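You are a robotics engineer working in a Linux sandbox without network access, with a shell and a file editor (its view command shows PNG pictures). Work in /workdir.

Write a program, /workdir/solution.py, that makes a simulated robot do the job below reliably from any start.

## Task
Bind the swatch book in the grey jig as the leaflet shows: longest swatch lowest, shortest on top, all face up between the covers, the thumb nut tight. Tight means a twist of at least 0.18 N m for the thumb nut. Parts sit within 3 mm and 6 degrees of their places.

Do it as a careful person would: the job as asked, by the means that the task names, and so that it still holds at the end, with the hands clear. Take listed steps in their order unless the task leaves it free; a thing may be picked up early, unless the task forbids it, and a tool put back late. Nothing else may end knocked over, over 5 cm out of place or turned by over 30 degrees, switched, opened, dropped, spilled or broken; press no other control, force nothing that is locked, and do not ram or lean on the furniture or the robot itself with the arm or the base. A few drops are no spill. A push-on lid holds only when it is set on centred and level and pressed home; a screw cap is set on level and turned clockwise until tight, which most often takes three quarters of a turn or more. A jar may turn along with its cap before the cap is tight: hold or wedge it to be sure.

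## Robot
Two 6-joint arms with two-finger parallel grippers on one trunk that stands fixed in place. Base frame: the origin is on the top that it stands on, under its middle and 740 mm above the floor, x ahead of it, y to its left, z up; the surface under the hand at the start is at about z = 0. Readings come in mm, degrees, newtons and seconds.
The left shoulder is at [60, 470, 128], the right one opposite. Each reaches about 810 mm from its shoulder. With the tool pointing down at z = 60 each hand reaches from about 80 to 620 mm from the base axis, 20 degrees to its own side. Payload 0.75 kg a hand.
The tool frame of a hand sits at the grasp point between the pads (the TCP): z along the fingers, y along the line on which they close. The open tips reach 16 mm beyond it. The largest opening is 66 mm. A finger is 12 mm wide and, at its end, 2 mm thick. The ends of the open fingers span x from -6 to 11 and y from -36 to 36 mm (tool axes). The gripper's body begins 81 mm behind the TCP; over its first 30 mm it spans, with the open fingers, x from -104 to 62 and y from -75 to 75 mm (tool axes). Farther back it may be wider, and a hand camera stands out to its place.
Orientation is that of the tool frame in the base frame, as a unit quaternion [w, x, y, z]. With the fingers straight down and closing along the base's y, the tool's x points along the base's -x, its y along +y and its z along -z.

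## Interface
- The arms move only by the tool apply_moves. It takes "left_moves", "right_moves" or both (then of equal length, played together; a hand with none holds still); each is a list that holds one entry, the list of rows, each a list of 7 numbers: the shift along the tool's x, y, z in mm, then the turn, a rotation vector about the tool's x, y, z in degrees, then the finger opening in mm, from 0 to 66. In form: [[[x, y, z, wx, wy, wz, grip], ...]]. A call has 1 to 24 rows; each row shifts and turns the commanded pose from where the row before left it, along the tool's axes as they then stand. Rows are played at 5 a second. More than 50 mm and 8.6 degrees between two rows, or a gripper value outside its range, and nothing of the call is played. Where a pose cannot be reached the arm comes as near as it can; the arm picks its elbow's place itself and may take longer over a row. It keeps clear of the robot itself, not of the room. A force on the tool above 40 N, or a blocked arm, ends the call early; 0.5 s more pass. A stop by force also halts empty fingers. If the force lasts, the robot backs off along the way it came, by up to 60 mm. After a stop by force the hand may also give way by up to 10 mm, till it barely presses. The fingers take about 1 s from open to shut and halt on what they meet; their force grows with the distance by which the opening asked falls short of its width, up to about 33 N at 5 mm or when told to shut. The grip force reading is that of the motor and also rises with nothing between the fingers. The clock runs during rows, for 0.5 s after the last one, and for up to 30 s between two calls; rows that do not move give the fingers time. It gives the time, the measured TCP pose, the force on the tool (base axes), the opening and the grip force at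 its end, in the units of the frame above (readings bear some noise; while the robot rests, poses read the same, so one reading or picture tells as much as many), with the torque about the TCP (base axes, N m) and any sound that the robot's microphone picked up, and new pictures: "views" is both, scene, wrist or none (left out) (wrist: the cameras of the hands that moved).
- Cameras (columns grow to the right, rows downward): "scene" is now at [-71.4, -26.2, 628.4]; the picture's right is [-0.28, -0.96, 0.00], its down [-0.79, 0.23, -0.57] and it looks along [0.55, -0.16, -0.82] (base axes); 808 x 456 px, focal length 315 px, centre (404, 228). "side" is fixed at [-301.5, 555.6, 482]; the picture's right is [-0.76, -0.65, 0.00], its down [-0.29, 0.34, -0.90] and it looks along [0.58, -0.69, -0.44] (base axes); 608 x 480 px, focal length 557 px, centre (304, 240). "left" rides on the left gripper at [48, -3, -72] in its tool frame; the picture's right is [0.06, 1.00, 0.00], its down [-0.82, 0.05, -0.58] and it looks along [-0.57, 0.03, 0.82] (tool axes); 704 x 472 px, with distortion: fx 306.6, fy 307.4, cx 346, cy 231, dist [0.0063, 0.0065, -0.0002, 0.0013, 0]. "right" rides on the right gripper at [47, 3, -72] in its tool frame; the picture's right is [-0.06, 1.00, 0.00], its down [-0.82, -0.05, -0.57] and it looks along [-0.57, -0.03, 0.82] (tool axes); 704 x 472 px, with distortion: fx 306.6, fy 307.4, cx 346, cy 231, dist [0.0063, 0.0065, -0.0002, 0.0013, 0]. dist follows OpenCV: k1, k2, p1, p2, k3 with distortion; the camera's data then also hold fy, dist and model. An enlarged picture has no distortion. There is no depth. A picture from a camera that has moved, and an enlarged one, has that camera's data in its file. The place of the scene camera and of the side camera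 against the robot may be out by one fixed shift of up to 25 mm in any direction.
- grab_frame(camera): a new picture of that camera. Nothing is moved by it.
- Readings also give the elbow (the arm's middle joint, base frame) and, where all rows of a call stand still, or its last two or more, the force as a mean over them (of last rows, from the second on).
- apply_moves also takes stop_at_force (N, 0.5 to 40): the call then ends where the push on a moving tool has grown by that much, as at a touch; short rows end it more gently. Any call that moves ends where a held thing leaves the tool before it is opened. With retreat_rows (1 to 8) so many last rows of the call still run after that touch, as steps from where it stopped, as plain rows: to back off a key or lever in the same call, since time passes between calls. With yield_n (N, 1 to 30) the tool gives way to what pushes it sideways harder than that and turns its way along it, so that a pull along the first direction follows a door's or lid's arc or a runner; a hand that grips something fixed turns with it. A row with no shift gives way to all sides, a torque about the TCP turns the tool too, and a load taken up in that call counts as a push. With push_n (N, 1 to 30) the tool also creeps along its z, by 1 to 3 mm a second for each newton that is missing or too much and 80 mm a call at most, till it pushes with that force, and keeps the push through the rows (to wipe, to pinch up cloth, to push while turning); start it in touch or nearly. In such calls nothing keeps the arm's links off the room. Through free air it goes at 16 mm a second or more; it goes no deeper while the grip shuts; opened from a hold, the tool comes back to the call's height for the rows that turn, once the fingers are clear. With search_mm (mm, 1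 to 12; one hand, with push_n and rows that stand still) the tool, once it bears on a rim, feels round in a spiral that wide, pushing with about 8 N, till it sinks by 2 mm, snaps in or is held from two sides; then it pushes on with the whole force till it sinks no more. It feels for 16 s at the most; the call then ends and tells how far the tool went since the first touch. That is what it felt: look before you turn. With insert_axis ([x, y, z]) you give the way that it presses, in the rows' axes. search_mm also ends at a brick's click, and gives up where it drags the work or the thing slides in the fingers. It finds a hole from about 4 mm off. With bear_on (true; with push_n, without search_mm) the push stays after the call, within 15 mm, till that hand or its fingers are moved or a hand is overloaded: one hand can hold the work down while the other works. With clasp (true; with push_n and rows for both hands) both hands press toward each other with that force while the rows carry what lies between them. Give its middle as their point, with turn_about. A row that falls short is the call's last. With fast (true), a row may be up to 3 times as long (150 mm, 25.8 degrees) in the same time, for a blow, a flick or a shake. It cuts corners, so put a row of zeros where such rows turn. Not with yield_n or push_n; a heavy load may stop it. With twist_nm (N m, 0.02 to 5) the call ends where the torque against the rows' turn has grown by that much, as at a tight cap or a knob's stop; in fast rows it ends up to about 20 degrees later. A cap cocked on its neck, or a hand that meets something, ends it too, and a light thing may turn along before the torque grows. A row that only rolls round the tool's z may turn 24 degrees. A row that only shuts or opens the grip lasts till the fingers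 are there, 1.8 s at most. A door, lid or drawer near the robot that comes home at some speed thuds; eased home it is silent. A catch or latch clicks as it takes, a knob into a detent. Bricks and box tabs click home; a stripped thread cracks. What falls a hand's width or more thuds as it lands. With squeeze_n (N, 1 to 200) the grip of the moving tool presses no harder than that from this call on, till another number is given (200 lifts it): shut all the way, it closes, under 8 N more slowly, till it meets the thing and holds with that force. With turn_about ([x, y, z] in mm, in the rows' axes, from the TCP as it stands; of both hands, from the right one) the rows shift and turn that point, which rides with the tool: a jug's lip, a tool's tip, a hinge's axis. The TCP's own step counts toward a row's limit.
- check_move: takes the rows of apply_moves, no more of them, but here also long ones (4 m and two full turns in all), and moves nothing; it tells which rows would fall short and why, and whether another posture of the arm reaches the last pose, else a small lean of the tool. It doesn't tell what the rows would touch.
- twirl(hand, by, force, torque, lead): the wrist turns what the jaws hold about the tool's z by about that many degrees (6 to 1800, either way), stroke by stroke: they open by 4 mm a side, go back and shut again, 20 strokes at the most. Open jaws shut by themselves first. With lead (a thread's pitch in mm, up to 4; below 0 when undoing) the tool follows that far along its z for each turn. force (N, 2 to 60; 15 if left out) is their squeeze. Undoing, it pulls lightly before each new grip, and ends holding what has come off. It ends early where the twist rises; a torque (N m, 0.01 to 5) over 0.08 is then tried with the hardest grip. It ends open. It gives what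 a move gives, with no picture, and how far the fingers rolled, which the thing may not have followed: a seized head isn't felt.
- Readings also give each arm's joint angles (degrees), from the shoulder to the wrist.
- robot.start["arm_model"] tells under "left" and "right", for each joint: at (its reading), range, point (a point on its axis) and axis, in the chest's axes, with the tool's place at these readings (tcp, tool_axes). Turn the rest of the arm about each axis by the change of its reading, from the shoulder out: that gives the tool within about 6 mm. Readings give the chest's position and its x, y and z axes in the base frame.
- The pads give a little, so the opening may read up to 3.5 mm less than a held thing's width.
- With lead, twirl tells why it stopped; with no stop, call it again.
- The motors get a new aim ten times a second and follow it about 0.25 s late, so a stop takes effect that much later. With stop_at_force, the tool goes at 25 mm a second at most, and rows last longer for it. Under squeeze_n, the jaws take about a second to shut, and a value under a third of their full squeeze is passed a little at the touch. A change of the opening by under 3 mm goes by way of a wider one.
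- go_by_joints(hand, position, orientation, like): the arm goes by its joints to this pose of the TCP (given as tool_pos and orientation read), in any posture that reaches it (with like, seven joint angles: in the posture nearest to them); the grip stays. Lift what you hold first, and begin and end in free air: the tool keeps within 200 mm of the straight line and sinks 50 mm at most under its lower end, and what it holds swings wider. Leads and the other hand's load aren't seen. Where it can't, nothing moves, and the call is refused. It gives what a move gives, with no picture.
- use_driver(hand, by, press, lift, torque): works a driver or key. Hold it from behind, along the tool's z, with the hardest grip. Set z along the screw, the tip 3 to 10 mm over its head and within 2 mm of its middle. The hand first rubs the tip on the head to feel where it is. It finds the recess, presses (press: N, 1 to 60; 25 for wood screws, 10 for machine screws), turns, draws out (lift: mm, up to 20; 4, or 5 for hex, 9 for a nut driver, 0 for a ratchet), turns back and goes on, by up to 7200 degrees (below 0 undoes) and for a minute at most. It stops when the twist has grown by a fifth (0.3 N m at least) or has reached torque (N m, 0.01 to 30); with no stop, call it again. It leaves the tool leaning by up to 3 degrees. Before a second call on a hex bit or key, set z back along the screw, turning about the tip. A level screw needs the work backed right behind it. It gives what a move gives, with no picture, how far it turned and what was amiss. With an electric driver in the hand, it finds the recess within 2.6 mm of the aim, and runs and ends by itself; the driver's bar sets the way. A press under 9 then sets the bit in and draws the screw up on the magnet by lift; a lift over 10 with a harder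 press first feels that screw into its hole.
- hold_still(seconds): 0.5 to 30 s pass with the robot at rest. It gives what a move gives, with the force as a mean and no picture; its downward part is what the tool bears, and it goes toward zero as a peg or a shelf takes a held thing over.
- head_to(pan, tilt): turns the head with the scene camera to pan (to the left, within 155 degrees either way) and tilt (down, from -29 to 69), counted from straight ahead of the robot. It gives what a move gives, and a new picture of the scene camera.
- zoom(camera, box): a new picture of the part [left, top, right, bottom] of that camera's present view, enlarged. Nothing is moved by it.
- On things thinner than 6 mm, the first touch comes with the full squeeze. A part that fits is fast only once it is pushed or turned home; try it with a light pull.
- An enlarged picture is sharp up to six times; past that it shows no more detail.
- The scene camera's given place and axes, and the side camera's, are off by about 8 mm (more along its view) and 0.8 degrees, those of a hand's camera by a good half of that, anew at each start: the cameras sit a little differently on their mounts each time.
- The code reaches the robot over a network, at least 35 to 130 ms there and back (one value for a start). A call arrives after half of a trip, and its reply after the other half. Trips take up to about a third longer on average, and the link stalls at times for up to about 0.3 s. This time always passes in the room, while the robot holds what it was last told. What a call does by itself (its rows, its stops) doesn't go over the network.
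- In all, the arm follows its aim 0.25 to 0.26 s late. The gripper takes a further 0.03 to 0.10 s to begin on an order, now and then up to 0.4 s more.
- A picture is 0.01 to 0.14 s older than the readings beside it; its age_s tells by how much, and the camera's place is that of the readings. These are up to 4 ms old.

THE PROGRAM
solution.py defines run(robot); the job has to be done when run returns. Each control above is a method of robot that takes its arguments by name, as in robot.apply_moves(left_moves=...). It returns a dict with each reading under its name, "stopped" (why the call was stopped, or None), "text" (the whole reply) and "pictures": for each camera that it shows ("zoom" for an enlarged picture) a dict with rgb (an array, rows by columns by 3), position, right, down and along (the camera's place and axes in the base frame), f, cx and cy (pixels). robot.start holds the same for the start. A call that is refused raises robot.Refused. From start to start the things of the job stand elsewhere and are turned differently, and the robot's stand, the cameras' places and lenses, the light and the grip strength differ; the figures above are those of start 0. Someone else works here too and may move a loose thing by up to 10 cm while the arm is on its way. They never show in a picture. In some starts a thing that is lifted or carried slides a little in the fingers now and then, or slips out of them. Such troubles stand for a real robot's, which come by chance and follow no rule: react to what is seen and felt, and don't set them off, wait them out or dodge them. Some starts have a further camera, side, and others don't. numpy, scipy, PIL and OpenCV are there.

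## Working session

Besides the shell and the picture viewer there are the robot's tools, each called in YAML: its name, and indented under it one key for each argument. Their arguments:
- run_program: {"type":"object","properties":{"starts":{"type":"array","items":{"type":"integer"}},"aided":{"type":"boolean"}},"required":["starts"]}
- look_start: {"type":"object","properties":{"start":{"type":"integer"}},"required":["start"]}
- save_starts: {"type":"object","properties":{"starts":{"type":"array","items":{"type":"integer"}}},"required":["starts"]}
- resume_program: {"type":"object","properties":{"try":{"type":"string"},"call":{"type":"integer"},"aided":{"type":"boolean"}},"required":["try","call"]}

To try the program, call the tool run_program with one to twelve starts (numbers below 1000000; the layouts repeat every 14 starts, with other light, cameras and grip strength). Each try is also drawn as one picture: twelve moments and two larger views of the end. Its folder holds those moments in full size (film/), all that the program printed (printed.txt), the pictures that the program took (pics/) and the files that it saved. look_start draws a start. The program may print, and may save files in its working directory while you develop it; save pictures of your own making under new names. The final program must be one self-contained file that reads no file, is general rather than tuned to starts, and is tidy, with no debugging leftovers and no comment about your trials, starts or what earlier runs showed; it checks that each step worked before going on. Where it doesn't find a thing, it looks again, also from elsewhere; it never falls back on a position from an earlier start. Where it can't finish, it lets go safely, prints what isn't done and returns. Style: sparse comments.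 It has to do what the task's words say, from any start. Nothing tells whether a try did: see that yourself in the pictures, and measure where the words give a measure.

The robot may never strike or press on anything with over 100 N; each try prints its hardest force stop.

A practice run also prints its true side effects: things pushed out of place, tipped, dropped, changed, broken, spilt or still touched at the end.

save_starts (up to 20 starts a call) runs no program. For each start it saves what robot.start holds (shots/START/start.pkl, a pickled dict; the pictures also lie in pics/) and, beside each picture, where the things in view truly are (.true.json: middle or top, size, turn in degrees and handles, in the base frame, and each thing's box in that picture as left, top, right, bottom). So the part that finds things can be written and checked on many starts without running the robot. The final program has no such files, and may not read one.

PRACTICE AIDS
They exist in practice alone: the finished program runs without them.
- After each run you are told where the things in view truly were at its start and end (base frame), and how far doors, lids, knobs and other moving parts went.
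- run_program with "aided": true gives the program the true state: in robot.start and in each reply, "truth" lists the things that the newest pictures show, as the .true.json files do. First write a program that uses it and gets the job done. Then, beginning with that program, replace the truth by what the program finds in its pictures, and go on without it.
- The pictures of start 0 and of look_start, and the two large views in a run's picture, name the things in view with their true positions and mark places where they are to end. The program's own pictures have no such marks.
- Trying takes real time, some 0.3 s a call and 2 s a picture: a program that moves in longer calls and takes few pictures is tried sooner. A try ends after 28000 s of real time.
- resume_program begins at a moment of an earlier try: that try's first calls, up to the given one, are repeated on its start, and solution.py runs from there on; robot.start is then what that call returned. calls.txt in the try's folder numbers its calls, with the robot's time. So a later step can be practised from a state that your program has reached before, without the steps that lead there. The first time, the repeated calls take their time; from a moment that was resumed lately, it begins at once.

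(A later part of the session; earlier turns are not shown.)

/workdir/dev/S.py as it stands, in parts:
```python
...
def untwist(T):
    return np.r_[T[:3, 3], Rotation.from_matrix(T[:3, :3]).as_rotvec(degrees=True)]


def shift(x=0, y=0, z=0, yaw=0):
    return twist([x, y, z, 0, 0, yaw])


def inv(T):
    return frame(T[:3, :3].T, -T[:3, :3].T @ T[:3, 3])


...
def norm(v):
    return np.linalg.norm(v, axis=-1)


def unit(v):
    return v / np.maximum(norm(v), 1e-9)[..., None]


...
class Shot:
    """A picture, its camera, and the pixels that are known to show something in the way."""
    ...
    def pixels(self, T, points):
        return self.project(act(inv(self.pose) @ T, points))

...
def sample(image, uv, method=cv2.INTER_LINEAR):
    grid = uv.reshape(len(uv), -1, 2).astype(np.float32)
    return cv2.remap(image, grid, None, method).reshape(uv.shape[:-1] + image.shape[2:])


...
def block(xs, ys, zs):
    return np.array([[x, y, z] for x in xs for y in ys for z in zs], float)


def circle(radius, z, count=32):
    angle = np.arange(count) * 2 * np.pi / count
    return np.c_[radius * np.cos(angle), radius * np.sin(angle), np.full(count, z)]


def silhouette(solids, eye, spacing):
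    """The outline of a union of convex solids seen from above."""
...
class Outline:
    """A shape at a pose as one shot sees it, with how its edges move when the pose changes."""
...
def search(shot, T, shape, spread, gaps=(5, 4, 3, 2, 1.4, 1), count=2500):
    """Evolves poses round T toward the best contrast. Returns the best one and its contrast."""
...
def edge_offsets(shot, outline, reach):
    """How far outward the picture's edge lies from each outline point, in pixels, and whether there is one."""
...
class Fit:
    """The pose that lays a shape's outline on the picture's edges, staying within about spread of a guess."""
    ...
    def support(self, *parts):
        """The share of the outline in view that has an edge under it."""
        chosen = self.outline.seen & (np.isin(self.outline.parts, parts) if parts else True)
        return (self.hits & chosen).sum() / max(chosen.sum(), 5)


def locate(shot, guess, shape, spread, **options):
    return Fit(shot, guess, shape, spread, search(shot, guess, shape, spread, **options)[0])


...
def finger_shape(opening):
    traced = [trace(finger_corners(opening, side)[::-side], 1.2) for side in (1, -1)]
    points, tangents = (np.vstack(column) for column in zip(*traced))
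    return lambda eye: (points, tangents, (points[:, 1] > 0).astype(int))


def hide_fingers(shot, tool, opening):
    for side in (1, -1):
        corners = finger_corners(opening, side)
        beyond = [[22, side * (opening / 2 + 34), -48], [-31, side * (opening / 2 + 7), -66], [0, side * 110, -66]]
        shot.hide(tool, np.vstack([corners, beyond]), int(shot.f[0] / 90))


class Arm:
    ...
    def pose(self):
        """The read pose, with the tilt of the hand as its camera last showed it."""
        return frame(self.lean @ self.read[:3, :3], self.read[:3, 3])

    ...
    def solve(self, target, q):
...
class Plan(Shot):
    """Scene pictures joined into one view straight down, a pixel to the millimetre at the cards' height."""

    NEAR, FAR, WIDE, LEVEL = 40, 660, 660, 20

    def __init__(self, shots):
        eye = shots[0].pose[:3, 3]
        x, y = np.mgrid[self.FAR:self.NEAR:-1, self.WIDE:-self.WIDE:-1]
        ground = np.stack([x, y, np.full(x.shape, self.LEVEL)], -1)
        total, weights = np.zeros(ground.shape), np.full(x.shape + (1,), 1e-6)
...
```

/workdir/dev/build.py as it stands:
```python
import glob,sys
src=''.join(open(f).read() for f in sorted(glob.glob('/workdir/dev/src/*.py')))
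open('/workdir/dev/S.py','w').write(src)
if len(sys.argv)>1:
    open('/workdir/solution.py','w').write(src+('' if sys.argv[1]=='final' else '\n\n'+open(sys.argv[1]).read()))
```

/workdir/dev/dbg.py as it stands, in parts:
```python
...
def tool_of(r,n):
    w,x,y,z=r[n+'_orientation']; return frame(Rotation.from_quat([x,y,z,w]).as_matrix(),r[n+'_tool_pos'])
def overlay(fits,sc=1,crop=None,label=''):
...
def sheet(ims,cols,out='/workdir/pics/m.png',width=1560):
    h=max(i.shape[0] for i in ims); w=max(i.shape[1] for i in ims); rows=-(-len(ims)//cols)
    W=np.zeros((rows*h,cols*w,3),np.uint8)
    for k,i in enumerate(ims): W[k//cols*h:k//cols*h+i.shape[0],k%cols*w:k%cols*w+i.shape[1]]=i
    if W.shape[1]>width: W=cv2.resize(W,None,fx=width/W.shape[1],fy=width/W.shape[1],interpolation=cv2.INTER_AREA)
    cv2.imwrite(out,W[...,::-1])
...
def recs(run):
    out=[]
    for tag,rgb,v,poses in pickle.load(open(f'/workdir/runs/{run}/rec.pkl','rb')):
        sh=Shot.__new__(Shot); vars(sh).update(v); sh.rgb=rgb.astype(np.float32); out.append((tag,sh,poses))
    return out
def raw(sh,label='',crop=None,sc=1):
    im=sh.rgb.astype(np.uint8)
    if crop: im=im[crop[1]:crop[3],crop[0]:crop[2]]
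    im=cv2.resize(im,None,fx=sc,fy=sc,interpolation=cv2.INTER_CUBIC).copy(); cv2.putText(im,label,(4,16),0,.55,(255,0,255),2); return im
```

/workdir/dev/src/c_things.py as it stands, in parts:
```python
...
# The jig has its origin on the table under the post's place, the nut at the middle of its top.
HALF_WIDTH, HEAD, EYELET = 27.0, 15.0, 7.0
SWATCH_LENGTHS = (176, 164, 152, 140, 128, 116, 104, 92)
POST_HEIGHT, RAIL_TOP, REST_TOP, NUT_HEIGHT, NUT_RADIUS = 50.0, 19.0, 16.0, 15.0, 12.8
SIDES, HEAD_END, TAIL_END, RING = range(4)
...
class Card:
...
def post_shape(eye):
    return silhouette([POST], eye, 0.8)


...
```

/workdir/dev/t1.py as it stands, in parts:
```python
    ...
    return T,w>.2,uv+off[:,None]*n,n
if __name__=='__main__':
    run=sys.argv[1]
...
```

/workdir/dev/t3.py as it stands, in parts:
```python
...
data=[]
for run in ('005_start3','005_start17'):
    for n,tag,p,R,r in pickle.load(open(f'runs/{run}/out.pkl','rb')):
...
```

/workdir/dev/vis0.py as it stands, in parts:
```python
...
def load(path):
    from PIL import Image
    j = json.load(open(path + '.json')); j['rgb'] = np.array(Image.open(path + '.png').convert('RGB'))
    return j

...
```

View /workdir/pics/m.png

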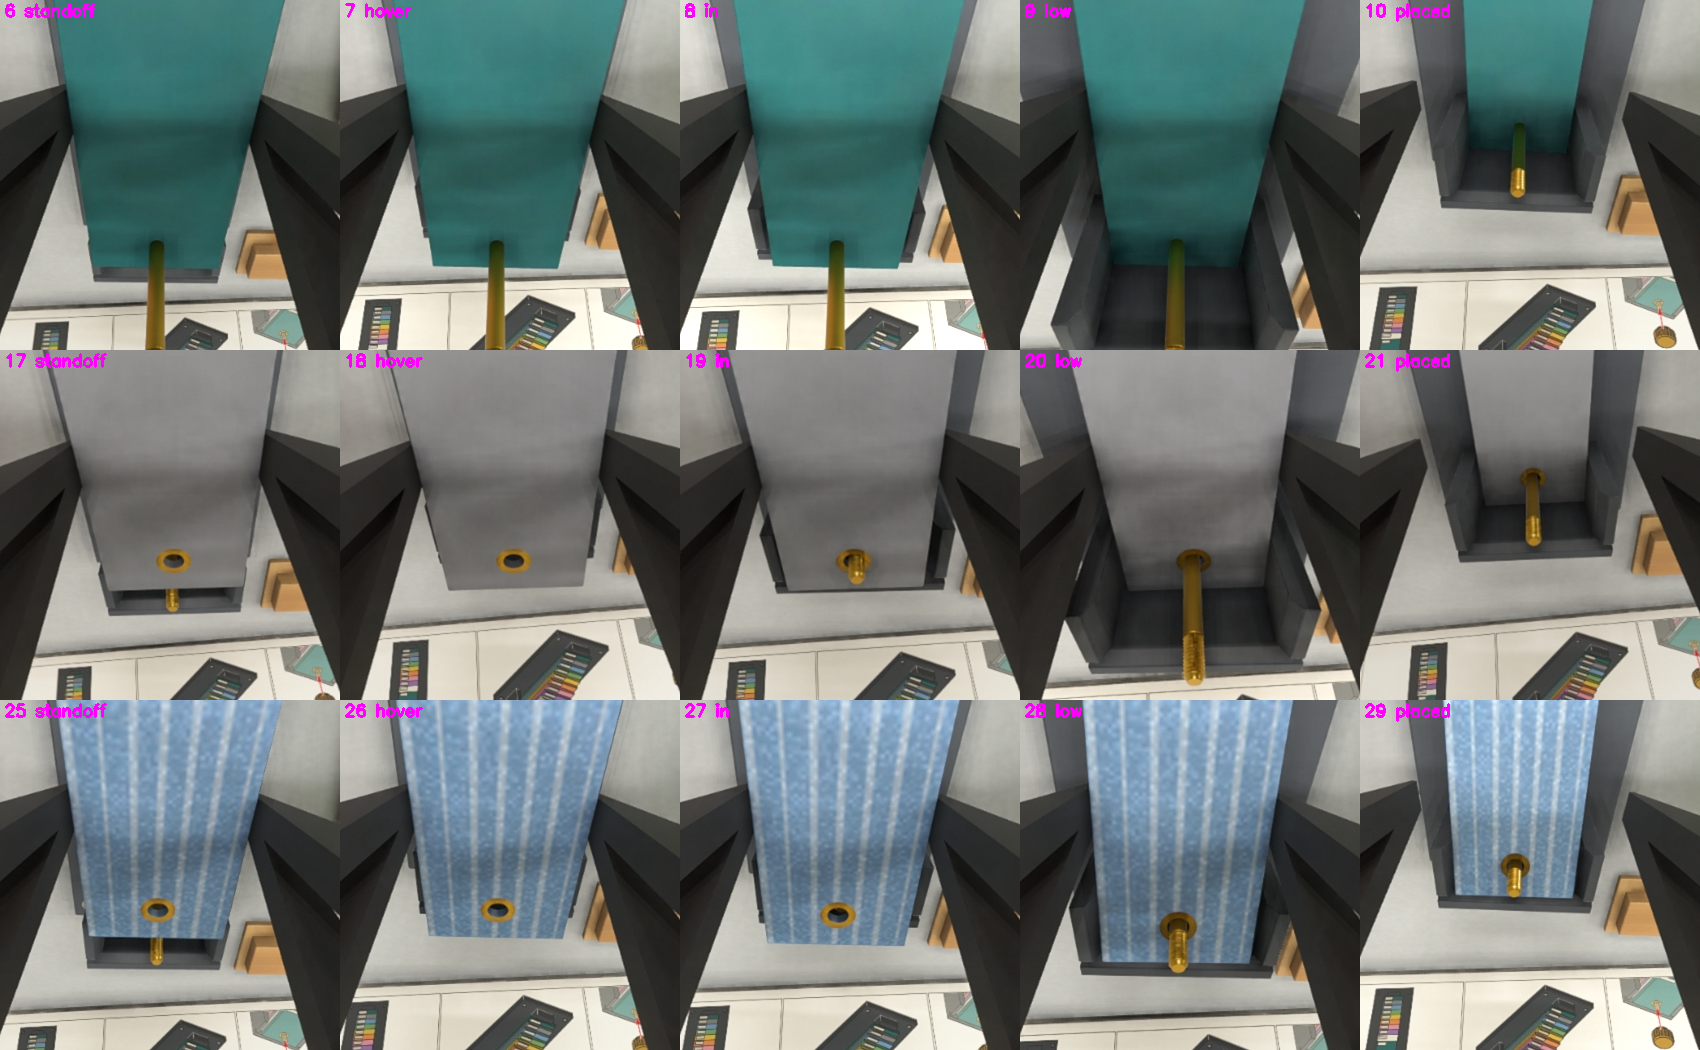

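```bash
cd /workdir/dev; cat > t6.py <<'E'
from dbg import *
import S
R=recs('011_start3')
def rect(sh,T,xs,ys,s=10):
    x,y=np.mgrid[xs[0]:xs[1]:1/s,ys[0]:ys[1]:1/s]
    im=sample(sh.rgb,sh.pixels(T,np.stack([x,y,0*x],-1)),cv2.INTER_CUBIC).clip(0,255).astype(np.uint8)
    for k in range(int(np.ceil(xs[0]/5))*5,int(xs[1]),5): im[int((k-xs[0])*s),::6]=(255,0,0) if k else (0,0,255)
    for k in range(int(np.ceil(ys[0]/5))*5,int(ys[1]),5): im[::6,int((k-ys[0])*s)]=(255,0,0) if k else (0,0,255)
    return im
ims=[rect(R[i][1],R[i][2][0],(-12,22),(-30,30),8) for i in (15,16,24)]
ims+=[raw(R[i][1],str(i),c,3) for i,c in ((27,(265,265,425,355)),(28,(255,285,415,375)),(29,(255,225,415,315)),(9,(255,300,415,390)),(10,(255,190,415,280)),(19,(275,265,435,355)))]
sheet(ims,3)
E
python3 t6.py
```

```text
(no output)
```

View /workdir/pics/m.png

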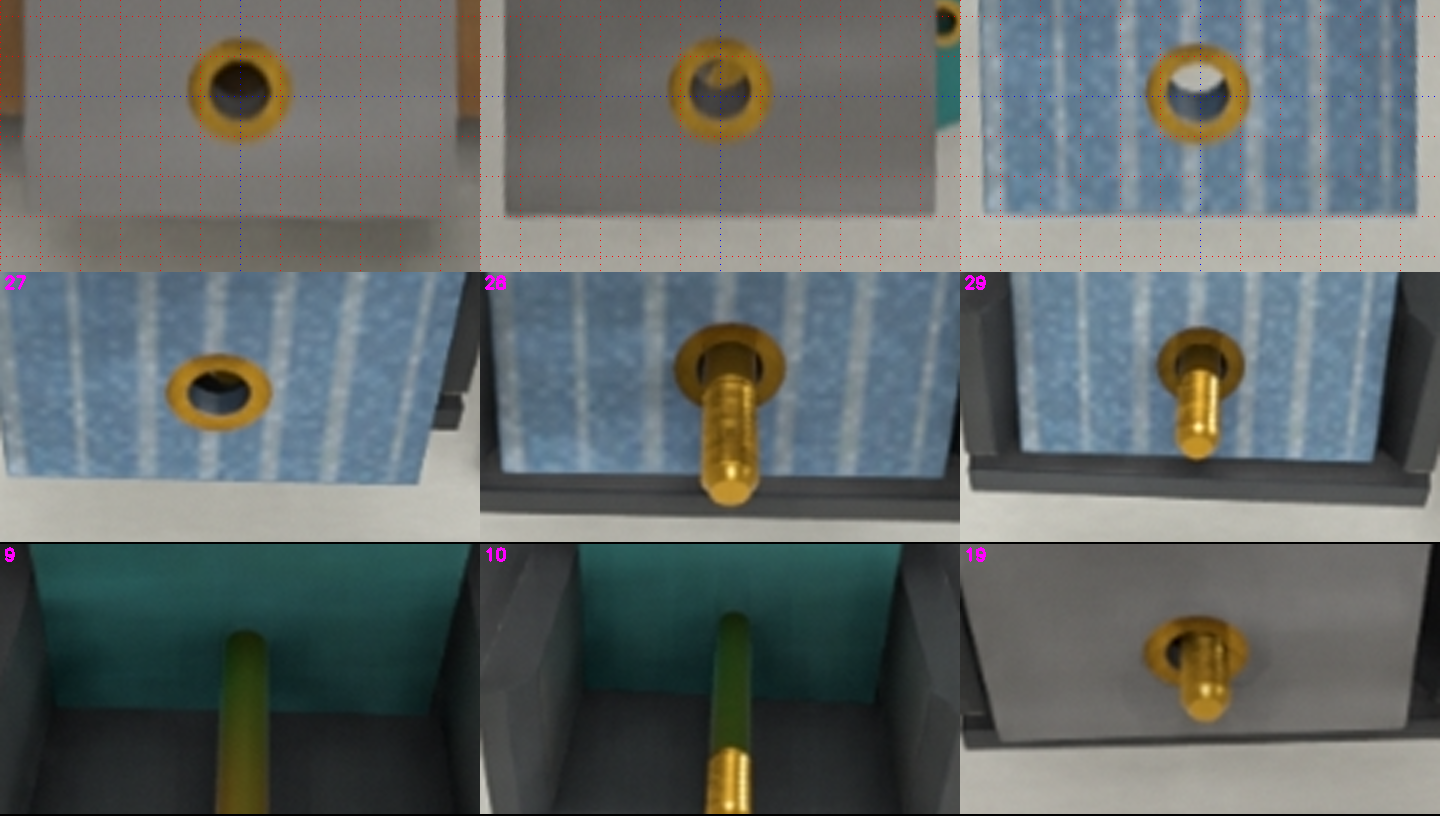

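```bash
cd /workdir/dev; cat > t7.py <<'E'
from dbg import *
import S
from scipy.optimize import least_squares
def ba(items,G,make,prior,spread=None):
    """items: (shot,pose,key); make(g,key)->shape"""
    g=dict(G); names=list(prior)
    for it in range(3):
        A=np.diag([1/prior[n]**2 for n in names]); b=A@np.array([G[n]-g[n] for n in names]); rs=[]
        for k,(sh,T,key) in enumerate(items):
            f=Fit(sh,T,make(g,key),spread or [5,5,5,3,3,3]); items[k]=(sh,f.pose,key); o=Outline(sh,f.pose,make(g,key))
            off,found=edge_offsets(sh,o,2); w=found*np.clip(1-(off/1.5)**2,0,1)**2/.3**2
            cols=[]
            for n in names:
                o2=Outline(sh,f.pose,make({**g,n:g[n]+.2},key))
                d=o2.uv[None]-o.uv[:,None]; j=(norm(d)+50*(o2.out[None]*o.out[:,None]).sum(2).__lt__(.9)).argmin(1); i=np.arange(len(j))
                cols.append(((d[i,j]*o2.out[j]).sum(1)/.2*(norm(d[i,j])<8)).clip(-12,12))
            K=np.array(cols).T; J=o.slopes; JJ=np.linalg.inv(J.T@(w[:,None]*J)+np.diag(1/np.array(spread or [5,5,5,3,3,3])**2.)); JK=J.T@(w[:,None]*K)
            A=A+K.T@(w[:,None]*K)-JK.T@JJ@JK; b=b+K.T@(w*off)-JK.T@JJ@(J.T@(w*off)); rs.append(off[w>1])
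        d=np.linalg.solve(A,b)
        for n,v in zip(names,d): g[n]+=v
        print({n:round(float(g[n]),2) for n in names},'rms',np.concatenate(rs).std().round(3))
    print('sd',np.sqrt(np.diag(np.linalg.inv(A))))
    return g
if __name__=='__main__':
    R=recs('011_start3')
    def mk(g,key):
        L,t,e=key; sol=block((g['head']-L,g['head']),(-27,27),(-t,0))
        def sh(eye):
            p,tn,_=silhouette([sol],eye,3); ring=circle(g['r'],g['rz'],28)
            return np.vstack([p,ring]),np.vstack([tn,np.cross(unit(ring),[0,0,1])]),np.zeros(len(p)+28)
        return sh
    it=[(R[i][1],R[i][2][0],(176,4,1)) for i in (14,15,16,17,18)]+[(R[i][1],R[i][2][0],(164,4,1)) for i in (22,23,24,25,26)]
    ba(it,dict(head=15.5,r=6.5,rz=0.2),mk,dict(head=1,r=1,rz=.3))
    fits=pickle.load(open('../runs/jigfits.pkl','rb')) if 0 else None
    def mj(g,key):
        so=[block((g['bx0'],g['bx1']),(-g['bw'],g['bw']),(0.5,g['bz'])),block((15,23.5),(-g['bwid'],g['bwid']),(9.6,g['wz'])),block((-11,15),(-g['ww'],g['ww']),(9.6,g['sz']))]
        return lambda eye:silhouette(so,eye,3.5)
    it=[]
    for run in ('005_start3','005_start17'):
        for n,tag,p,_,r in pickle.load(open(f'../runs/{run}/out.pkl','rb')):
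            if tag=='v':
                sh=Shot(r['pictures'][n]); f=locate(sh,tool_of(r,n),finger_shape(66),[6,4,6,.45,.45,.45],gaps=(3,2,1.5,1,.7),count=800) if len(it)%9==0 else f
                if len(it)%9==0: M=inv(tool_of(r,n))@f.pose
                hide_fingers(sh,tool_of(r,n)@M,67); it.append((sh,search(sh,shift(377),jig_shape,[10,10,8,2,2,2],count=600)[0],0))
    it+=[(sh,p[0],0) for t,sh,p in R if t=='jig']
    ba(it,dict(bx0=-191,bx1=37,bw=54.6,bz=9.6,bwid=36,wz=61,ww=36,sz=61),mj,dict(bx0=2,bx1=2,bw=.01,bz=1,bwid=1,wz=1,ww=1,sz=1))
    pickle.dump([(sh.rgb.astype(np.uint8),{k:v for k,v in vars(sh).items() if k!='rgb'},T) for sh,T,_ in it],open('../runs/jigviews.pkl','wb'))
E
time python3 t7.py
```

```text
{'head': 15.41, 'r': 6.41, 'rz': -0.09} rms 0.285
{'head': 15.31, 'r': 6.39, 'rz': -0.21} rms 0.271
{'head': 15.3, 'r': 6.38, 'rz': -0.21} rms 0.271
sd [0.15 0.02 0.16]
{'bx0': -189.92, 'bx1': 38.85, 'bw': 54.61, 'bz': 9.2, 'bwid': 35.64, 'wz': 61.95, 'ww': 35.75, 'sz': 61.88} rms 0.168
{'bx0': -189.78, 'bx1': 38.9, 'bw': 54.6, 'bz': 9.21, 'bwid': 35.6, 'wz': 62.04, 'ww': 35.65, 'sz': 62.11} rms 0.124
{'bx0': -189.71, 'bx1': 38.98, 'bw': 54.6, 'bz': 9.2, 'bwid': 35.6, 'wz': 62.09, 'ww': 35.62, 'sz': 62.21} rms 0.125
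sd [0.06 0.04 0.01 0.03 0.02 0.04 0.03 0.08]
real	0m43.245s
user	0m55.058s
sys	0m3.045s
```

```bash
cd /workdir/dev; python3 - <<'E'
s=open('src/c_things.py').read()
s=s.replace("27.0, 15.0, 7.0","27.0, 15.5, 6.45")
a=s.index("JIG = ["); b=s.index("POST = ")
s=s[:a]+"JIG = [block((-189.7, 39), (-54.6, 54.6), (0.5, 9.2)), block((-11, 23.5), (-35.6, 35.6), (9.2, 62.1))]\n"+s[b:]
open('src/c_things.py','w').write(s)
E
python3 build.py; cat > t8.py <<'E'
from dbg import *
def rect(sh,T,xs,ys,s=10,gain=2.2):
    y,x=np.mgrid[ys[1]:ys[0]:-1/s,xs[0]:xs[1]:1/s]
    im=(gain*sample(sh.rgb,sh.pixels(T,np.stack([x,y,0*x],-1)),cv2.INTER_CUBIC)).clip(0,255).astype(np.uint8)
    for k in range(int(np.ceil(xs[0]/5))*5,int(xs[1]),5):
        im[::8,int((k-xs[0])*s)]=(255,0,0); cv2.putText(im,str(k),(int((k-xs[0])*s)-10,12),0,.35,(255,255,0))
    for k in range(int(np.ceil(ys[0]/5))*5,int(ys[1]),5):
        im[min(int((ys[1]-k)*s),len(im)-1),::8]=(255,0,0); cv2.putText(im,str(k),(0,int((ys[1]-k)*s)+4),0,.35,(255,255,0))
    return im
L=pickle.load(open('../runs/004_start3/log.pkl','rb')); ims=[]
for i,xs in ((5,(-200,-155)),(8,(-200,-155)),(11,(-200,-155)),(12,(-15,30)),(14,(-15,30)),(16,(-15,30))):
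    sh=Shot(list(L[i]['pictures'].values())[0])
    if i==11: hide_fingers(sh,tool_of(L[i],'left'),67)
    f=locate(sh,shift(377),jig_shape,[15,15,15,1,1,1]); print(i,untwist(f.pose),f.support(),inv(f.pose)@sh.pose[:,3])
    ims.append(rect(sh,f.pose@shift(z=19),xs,(-40,5),10))
sheet(ims,3)
E
python3 t8.py
```

```text
5 [366.78  -0.87  10.08  -0.22   0.29  -0.19] 0.9951923076923077 [-437.26   -2.75  616.33    1.  ]
8 [373.81  -4.16  10.6   -0.34   0.23  -0.9 ] 0.9269406392694064 [-749.49  542.85  440.72    1.  ]
11 [375.41  -0.77  -0.97  -0.11   0.98  -0.21] 1.0 [-98.09  -3.47 250.83   1.  ]
12 [375.48  -0.85  -1.16  -0.25   1.12  -0.21] 1.0 [-98.8   -3.99 250.76   1.  ]
14 [375.91  -0.57  -1.39  -0.16   1.1    0.2 ] 1.0 [-83.44  -8.89 197.8    1.  ]
16 [373.14  -9.62  -5.11  -0.01   0.68   1.39] 0.5858585858585859 [-63.73 174.05 192.27   1.  ]
```

View /workdir/pics/m.png

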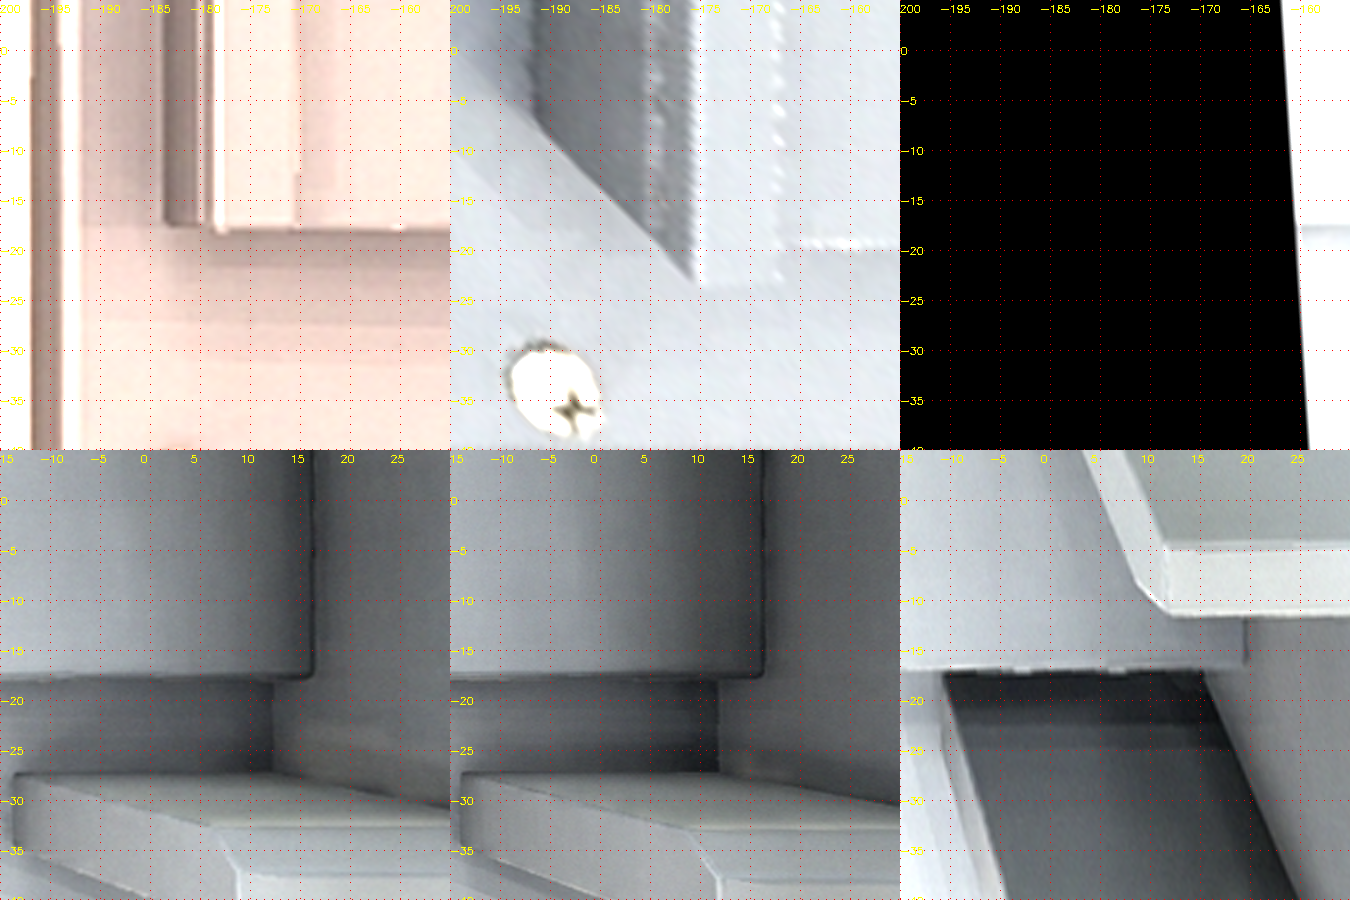

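```bash
cd /workdir/dev; python3 - <<'E'
s=open('src/c_things.py').read()
a=s.index("JIG = ["); b=s.index("NUT = ")
s=s[:a]+"""JIG = [block((-189.3, 39.4), (-54.6, 54.6), (1.3, 10)), block((-10.5, 23.9), (-35.6, 35.6), (10, 62.9))]
POST = np.vstack([circle(3, 0), circle(3, POST_HEIGHT - 1.3), circle(1.8, POST_HEIGHT)])
"""+s[b:]
s=s.replace("50.0, 19.0, 16.0","50.0, 20.0, 16.0")
open('src/c_things.py','w').write(s)
E
python3 build.py; cat > t9.py <<'E'
from dbg import *
R=recs('011_start3'); B,G,U=Card('b',186,5,False),Card('g',176,4),Card('u',164,4)
def top(n):
    def sh(eye):
        c=post_shape(eye); return tuple(v[c[0][:,2]>POST_HEIGHT-n] for v in c)
    return sh
ims=[]
J={}
for i,card,z,n in ((10,B,25,45),(21,G,29,40),(29,U,55,14)):
    t,sh,P=R[i]; j=Fit(sh,P[0],jig_shape,[3,3,3,1,1,1]); J[i]=j.pose
    c=locate(sh,j.pose@shift(z=z),card.shape,[1.5,1.5,4,1,6 if i==29 else 1,1.5])
    p=locate(sh,j.pose@shift(z=25),top(n),[1.5,1.5,0,0,0,0],gaps=(1.5,1,.7,.5),count=300)
    p2=Fit(sh,p.pose,top(n),[1.5,1.5,2,2,0,0])
    print(i,'jig',untwist(j.pose),'card',untwist(inv(j.pose)@c.pose),c.support(RING),'post',untwist(inv(j.pose)@p.pose)[:2],p.support(),untwist(inv(j.pose)@p2.pose),p.offsets[p.hits].mean())
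    u=sh.pixels(j.pose,[[0,0,50]])[0]; ims.append(overlay([j,c,p],4,(u[0]-65,u[1]-55,u[0]+65,u[1]+55)))
for i,card,j in ((7,B,10),(8,B,10),(9,B,10),(18,G,21),(19,G,21),(20,G,21),(25,U,10),(26,U,10),(27,U,10),(28,U,10)):
    t,sh,P=R[i]; c=Fit(sh,P[0],card.shape,[2,2,2,2,2,2]); print(i,t,untwist(inv(J[j])@c.pose),c.support(SIDES),c.support(RING))
for i in (17,25):
    t,sh,P=R[i]; j=Fit(sh,P[1],jig_shape,[2,2,2,.3,.3,.3]); p=locate(sh,j.pose@shift(z=25),top(10),[1.5,1.5,0,0,0,0],gaps=(1.5,1,.7,.5),count=300)
    print(i,'standoff jig',untwist(j.pose),'post',untwist(inv(j.pose)@p.pose)[:2],p.support())
    u=sh.pixels(j.pose,[[0,0,70]])[0]; ims.append(overlay([j,p],3,(u[0]-86,u[1]-90,u[0]+86,u[1]+55)))
sheet(ims,3)
E
python3 t9.py
```

```text
10 jig [375.3    1.9   -1.52   0.01   0.12   0.41] card [ 0.93 -0.18 25.06  0.07 -0.35 -0.63] 0.0 post [ 0.86 -0.35] 0.9919354838709677 [ 0.67 -0.31 25.22  0.11  0.    0.  ] -0.012347443493280413
21 jig [377.71  -7.69   1.68   0.01   0.14  -0.76] card [ 0.39  0.77 29.74  0.07 -0.26 -0.14] 0.8571428571428571 post [0.84 0.06] 0.9017857142857143 [-0.23  0.15 26.13  0.1   0.   -0.  ] 0.19088681921181747
29 jig [375.17   1.78  -1.38  -0.01   0.12   0.39] card [  0.54  -0.81  58.89   0.2  -10.04   0.78] 0.9285714285714286 post [ 1.14 -1.25] 0.8043478260869565 [ 2.11 -1.52 24.05 -0.42  0.   -0.  ] -0.4434140677100215
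7 hover [-1.47 -0.55 83.85 -0.1   0.31 -0.2 ] 0.828125 0.0
8 in [ 0.71  0.61 69.82 -0.38 -1.94 -0.61] 1.0 0.0
9 low [ 1.09  0.3  26.47 -0.48 -0.71 -0.39] 0.9411764705882353 0.0
18 hover [ 0.94 -0.62 83.05 -0.22 -0.69 -0.34] 0.8928571428571429 1.0
19 in [ 2.72 -1.48 67.78  0.31  1.96  0.41] 0.7543859649122807 0.39285714285714285
20 low [ 0.57  0.55 34.8  -0.26 -1.3  -0.4 ] 1.0 0.8571428571428571
25 standoff [-39.82  -0.56  82.28   0.19  -0.27  -0.09] 0.0 0.0
26 hover [ 1.1  -1.02 82.1  -0.05  0.3  -0.26] 0.6610169491525424 0.8571428571428571
27 in [ 0.76 -2.06 78.97  0.14 -1.57  0.65] 1.0 1.0
28 low [  1.13  -0.78  59.54  -0.01 -10.19   0.85] 1.0 0.9285714285714286
17 standoff jig [378.07  -9.     1.8   -0.02  -0.02  -0.73] post [ 1.34 -0.32] 1.0
25 standoff jig [375.05   2.05  -1.39   0.16  -0.06   0.47] post [1.42 0.23] 0.9428571428571428
```

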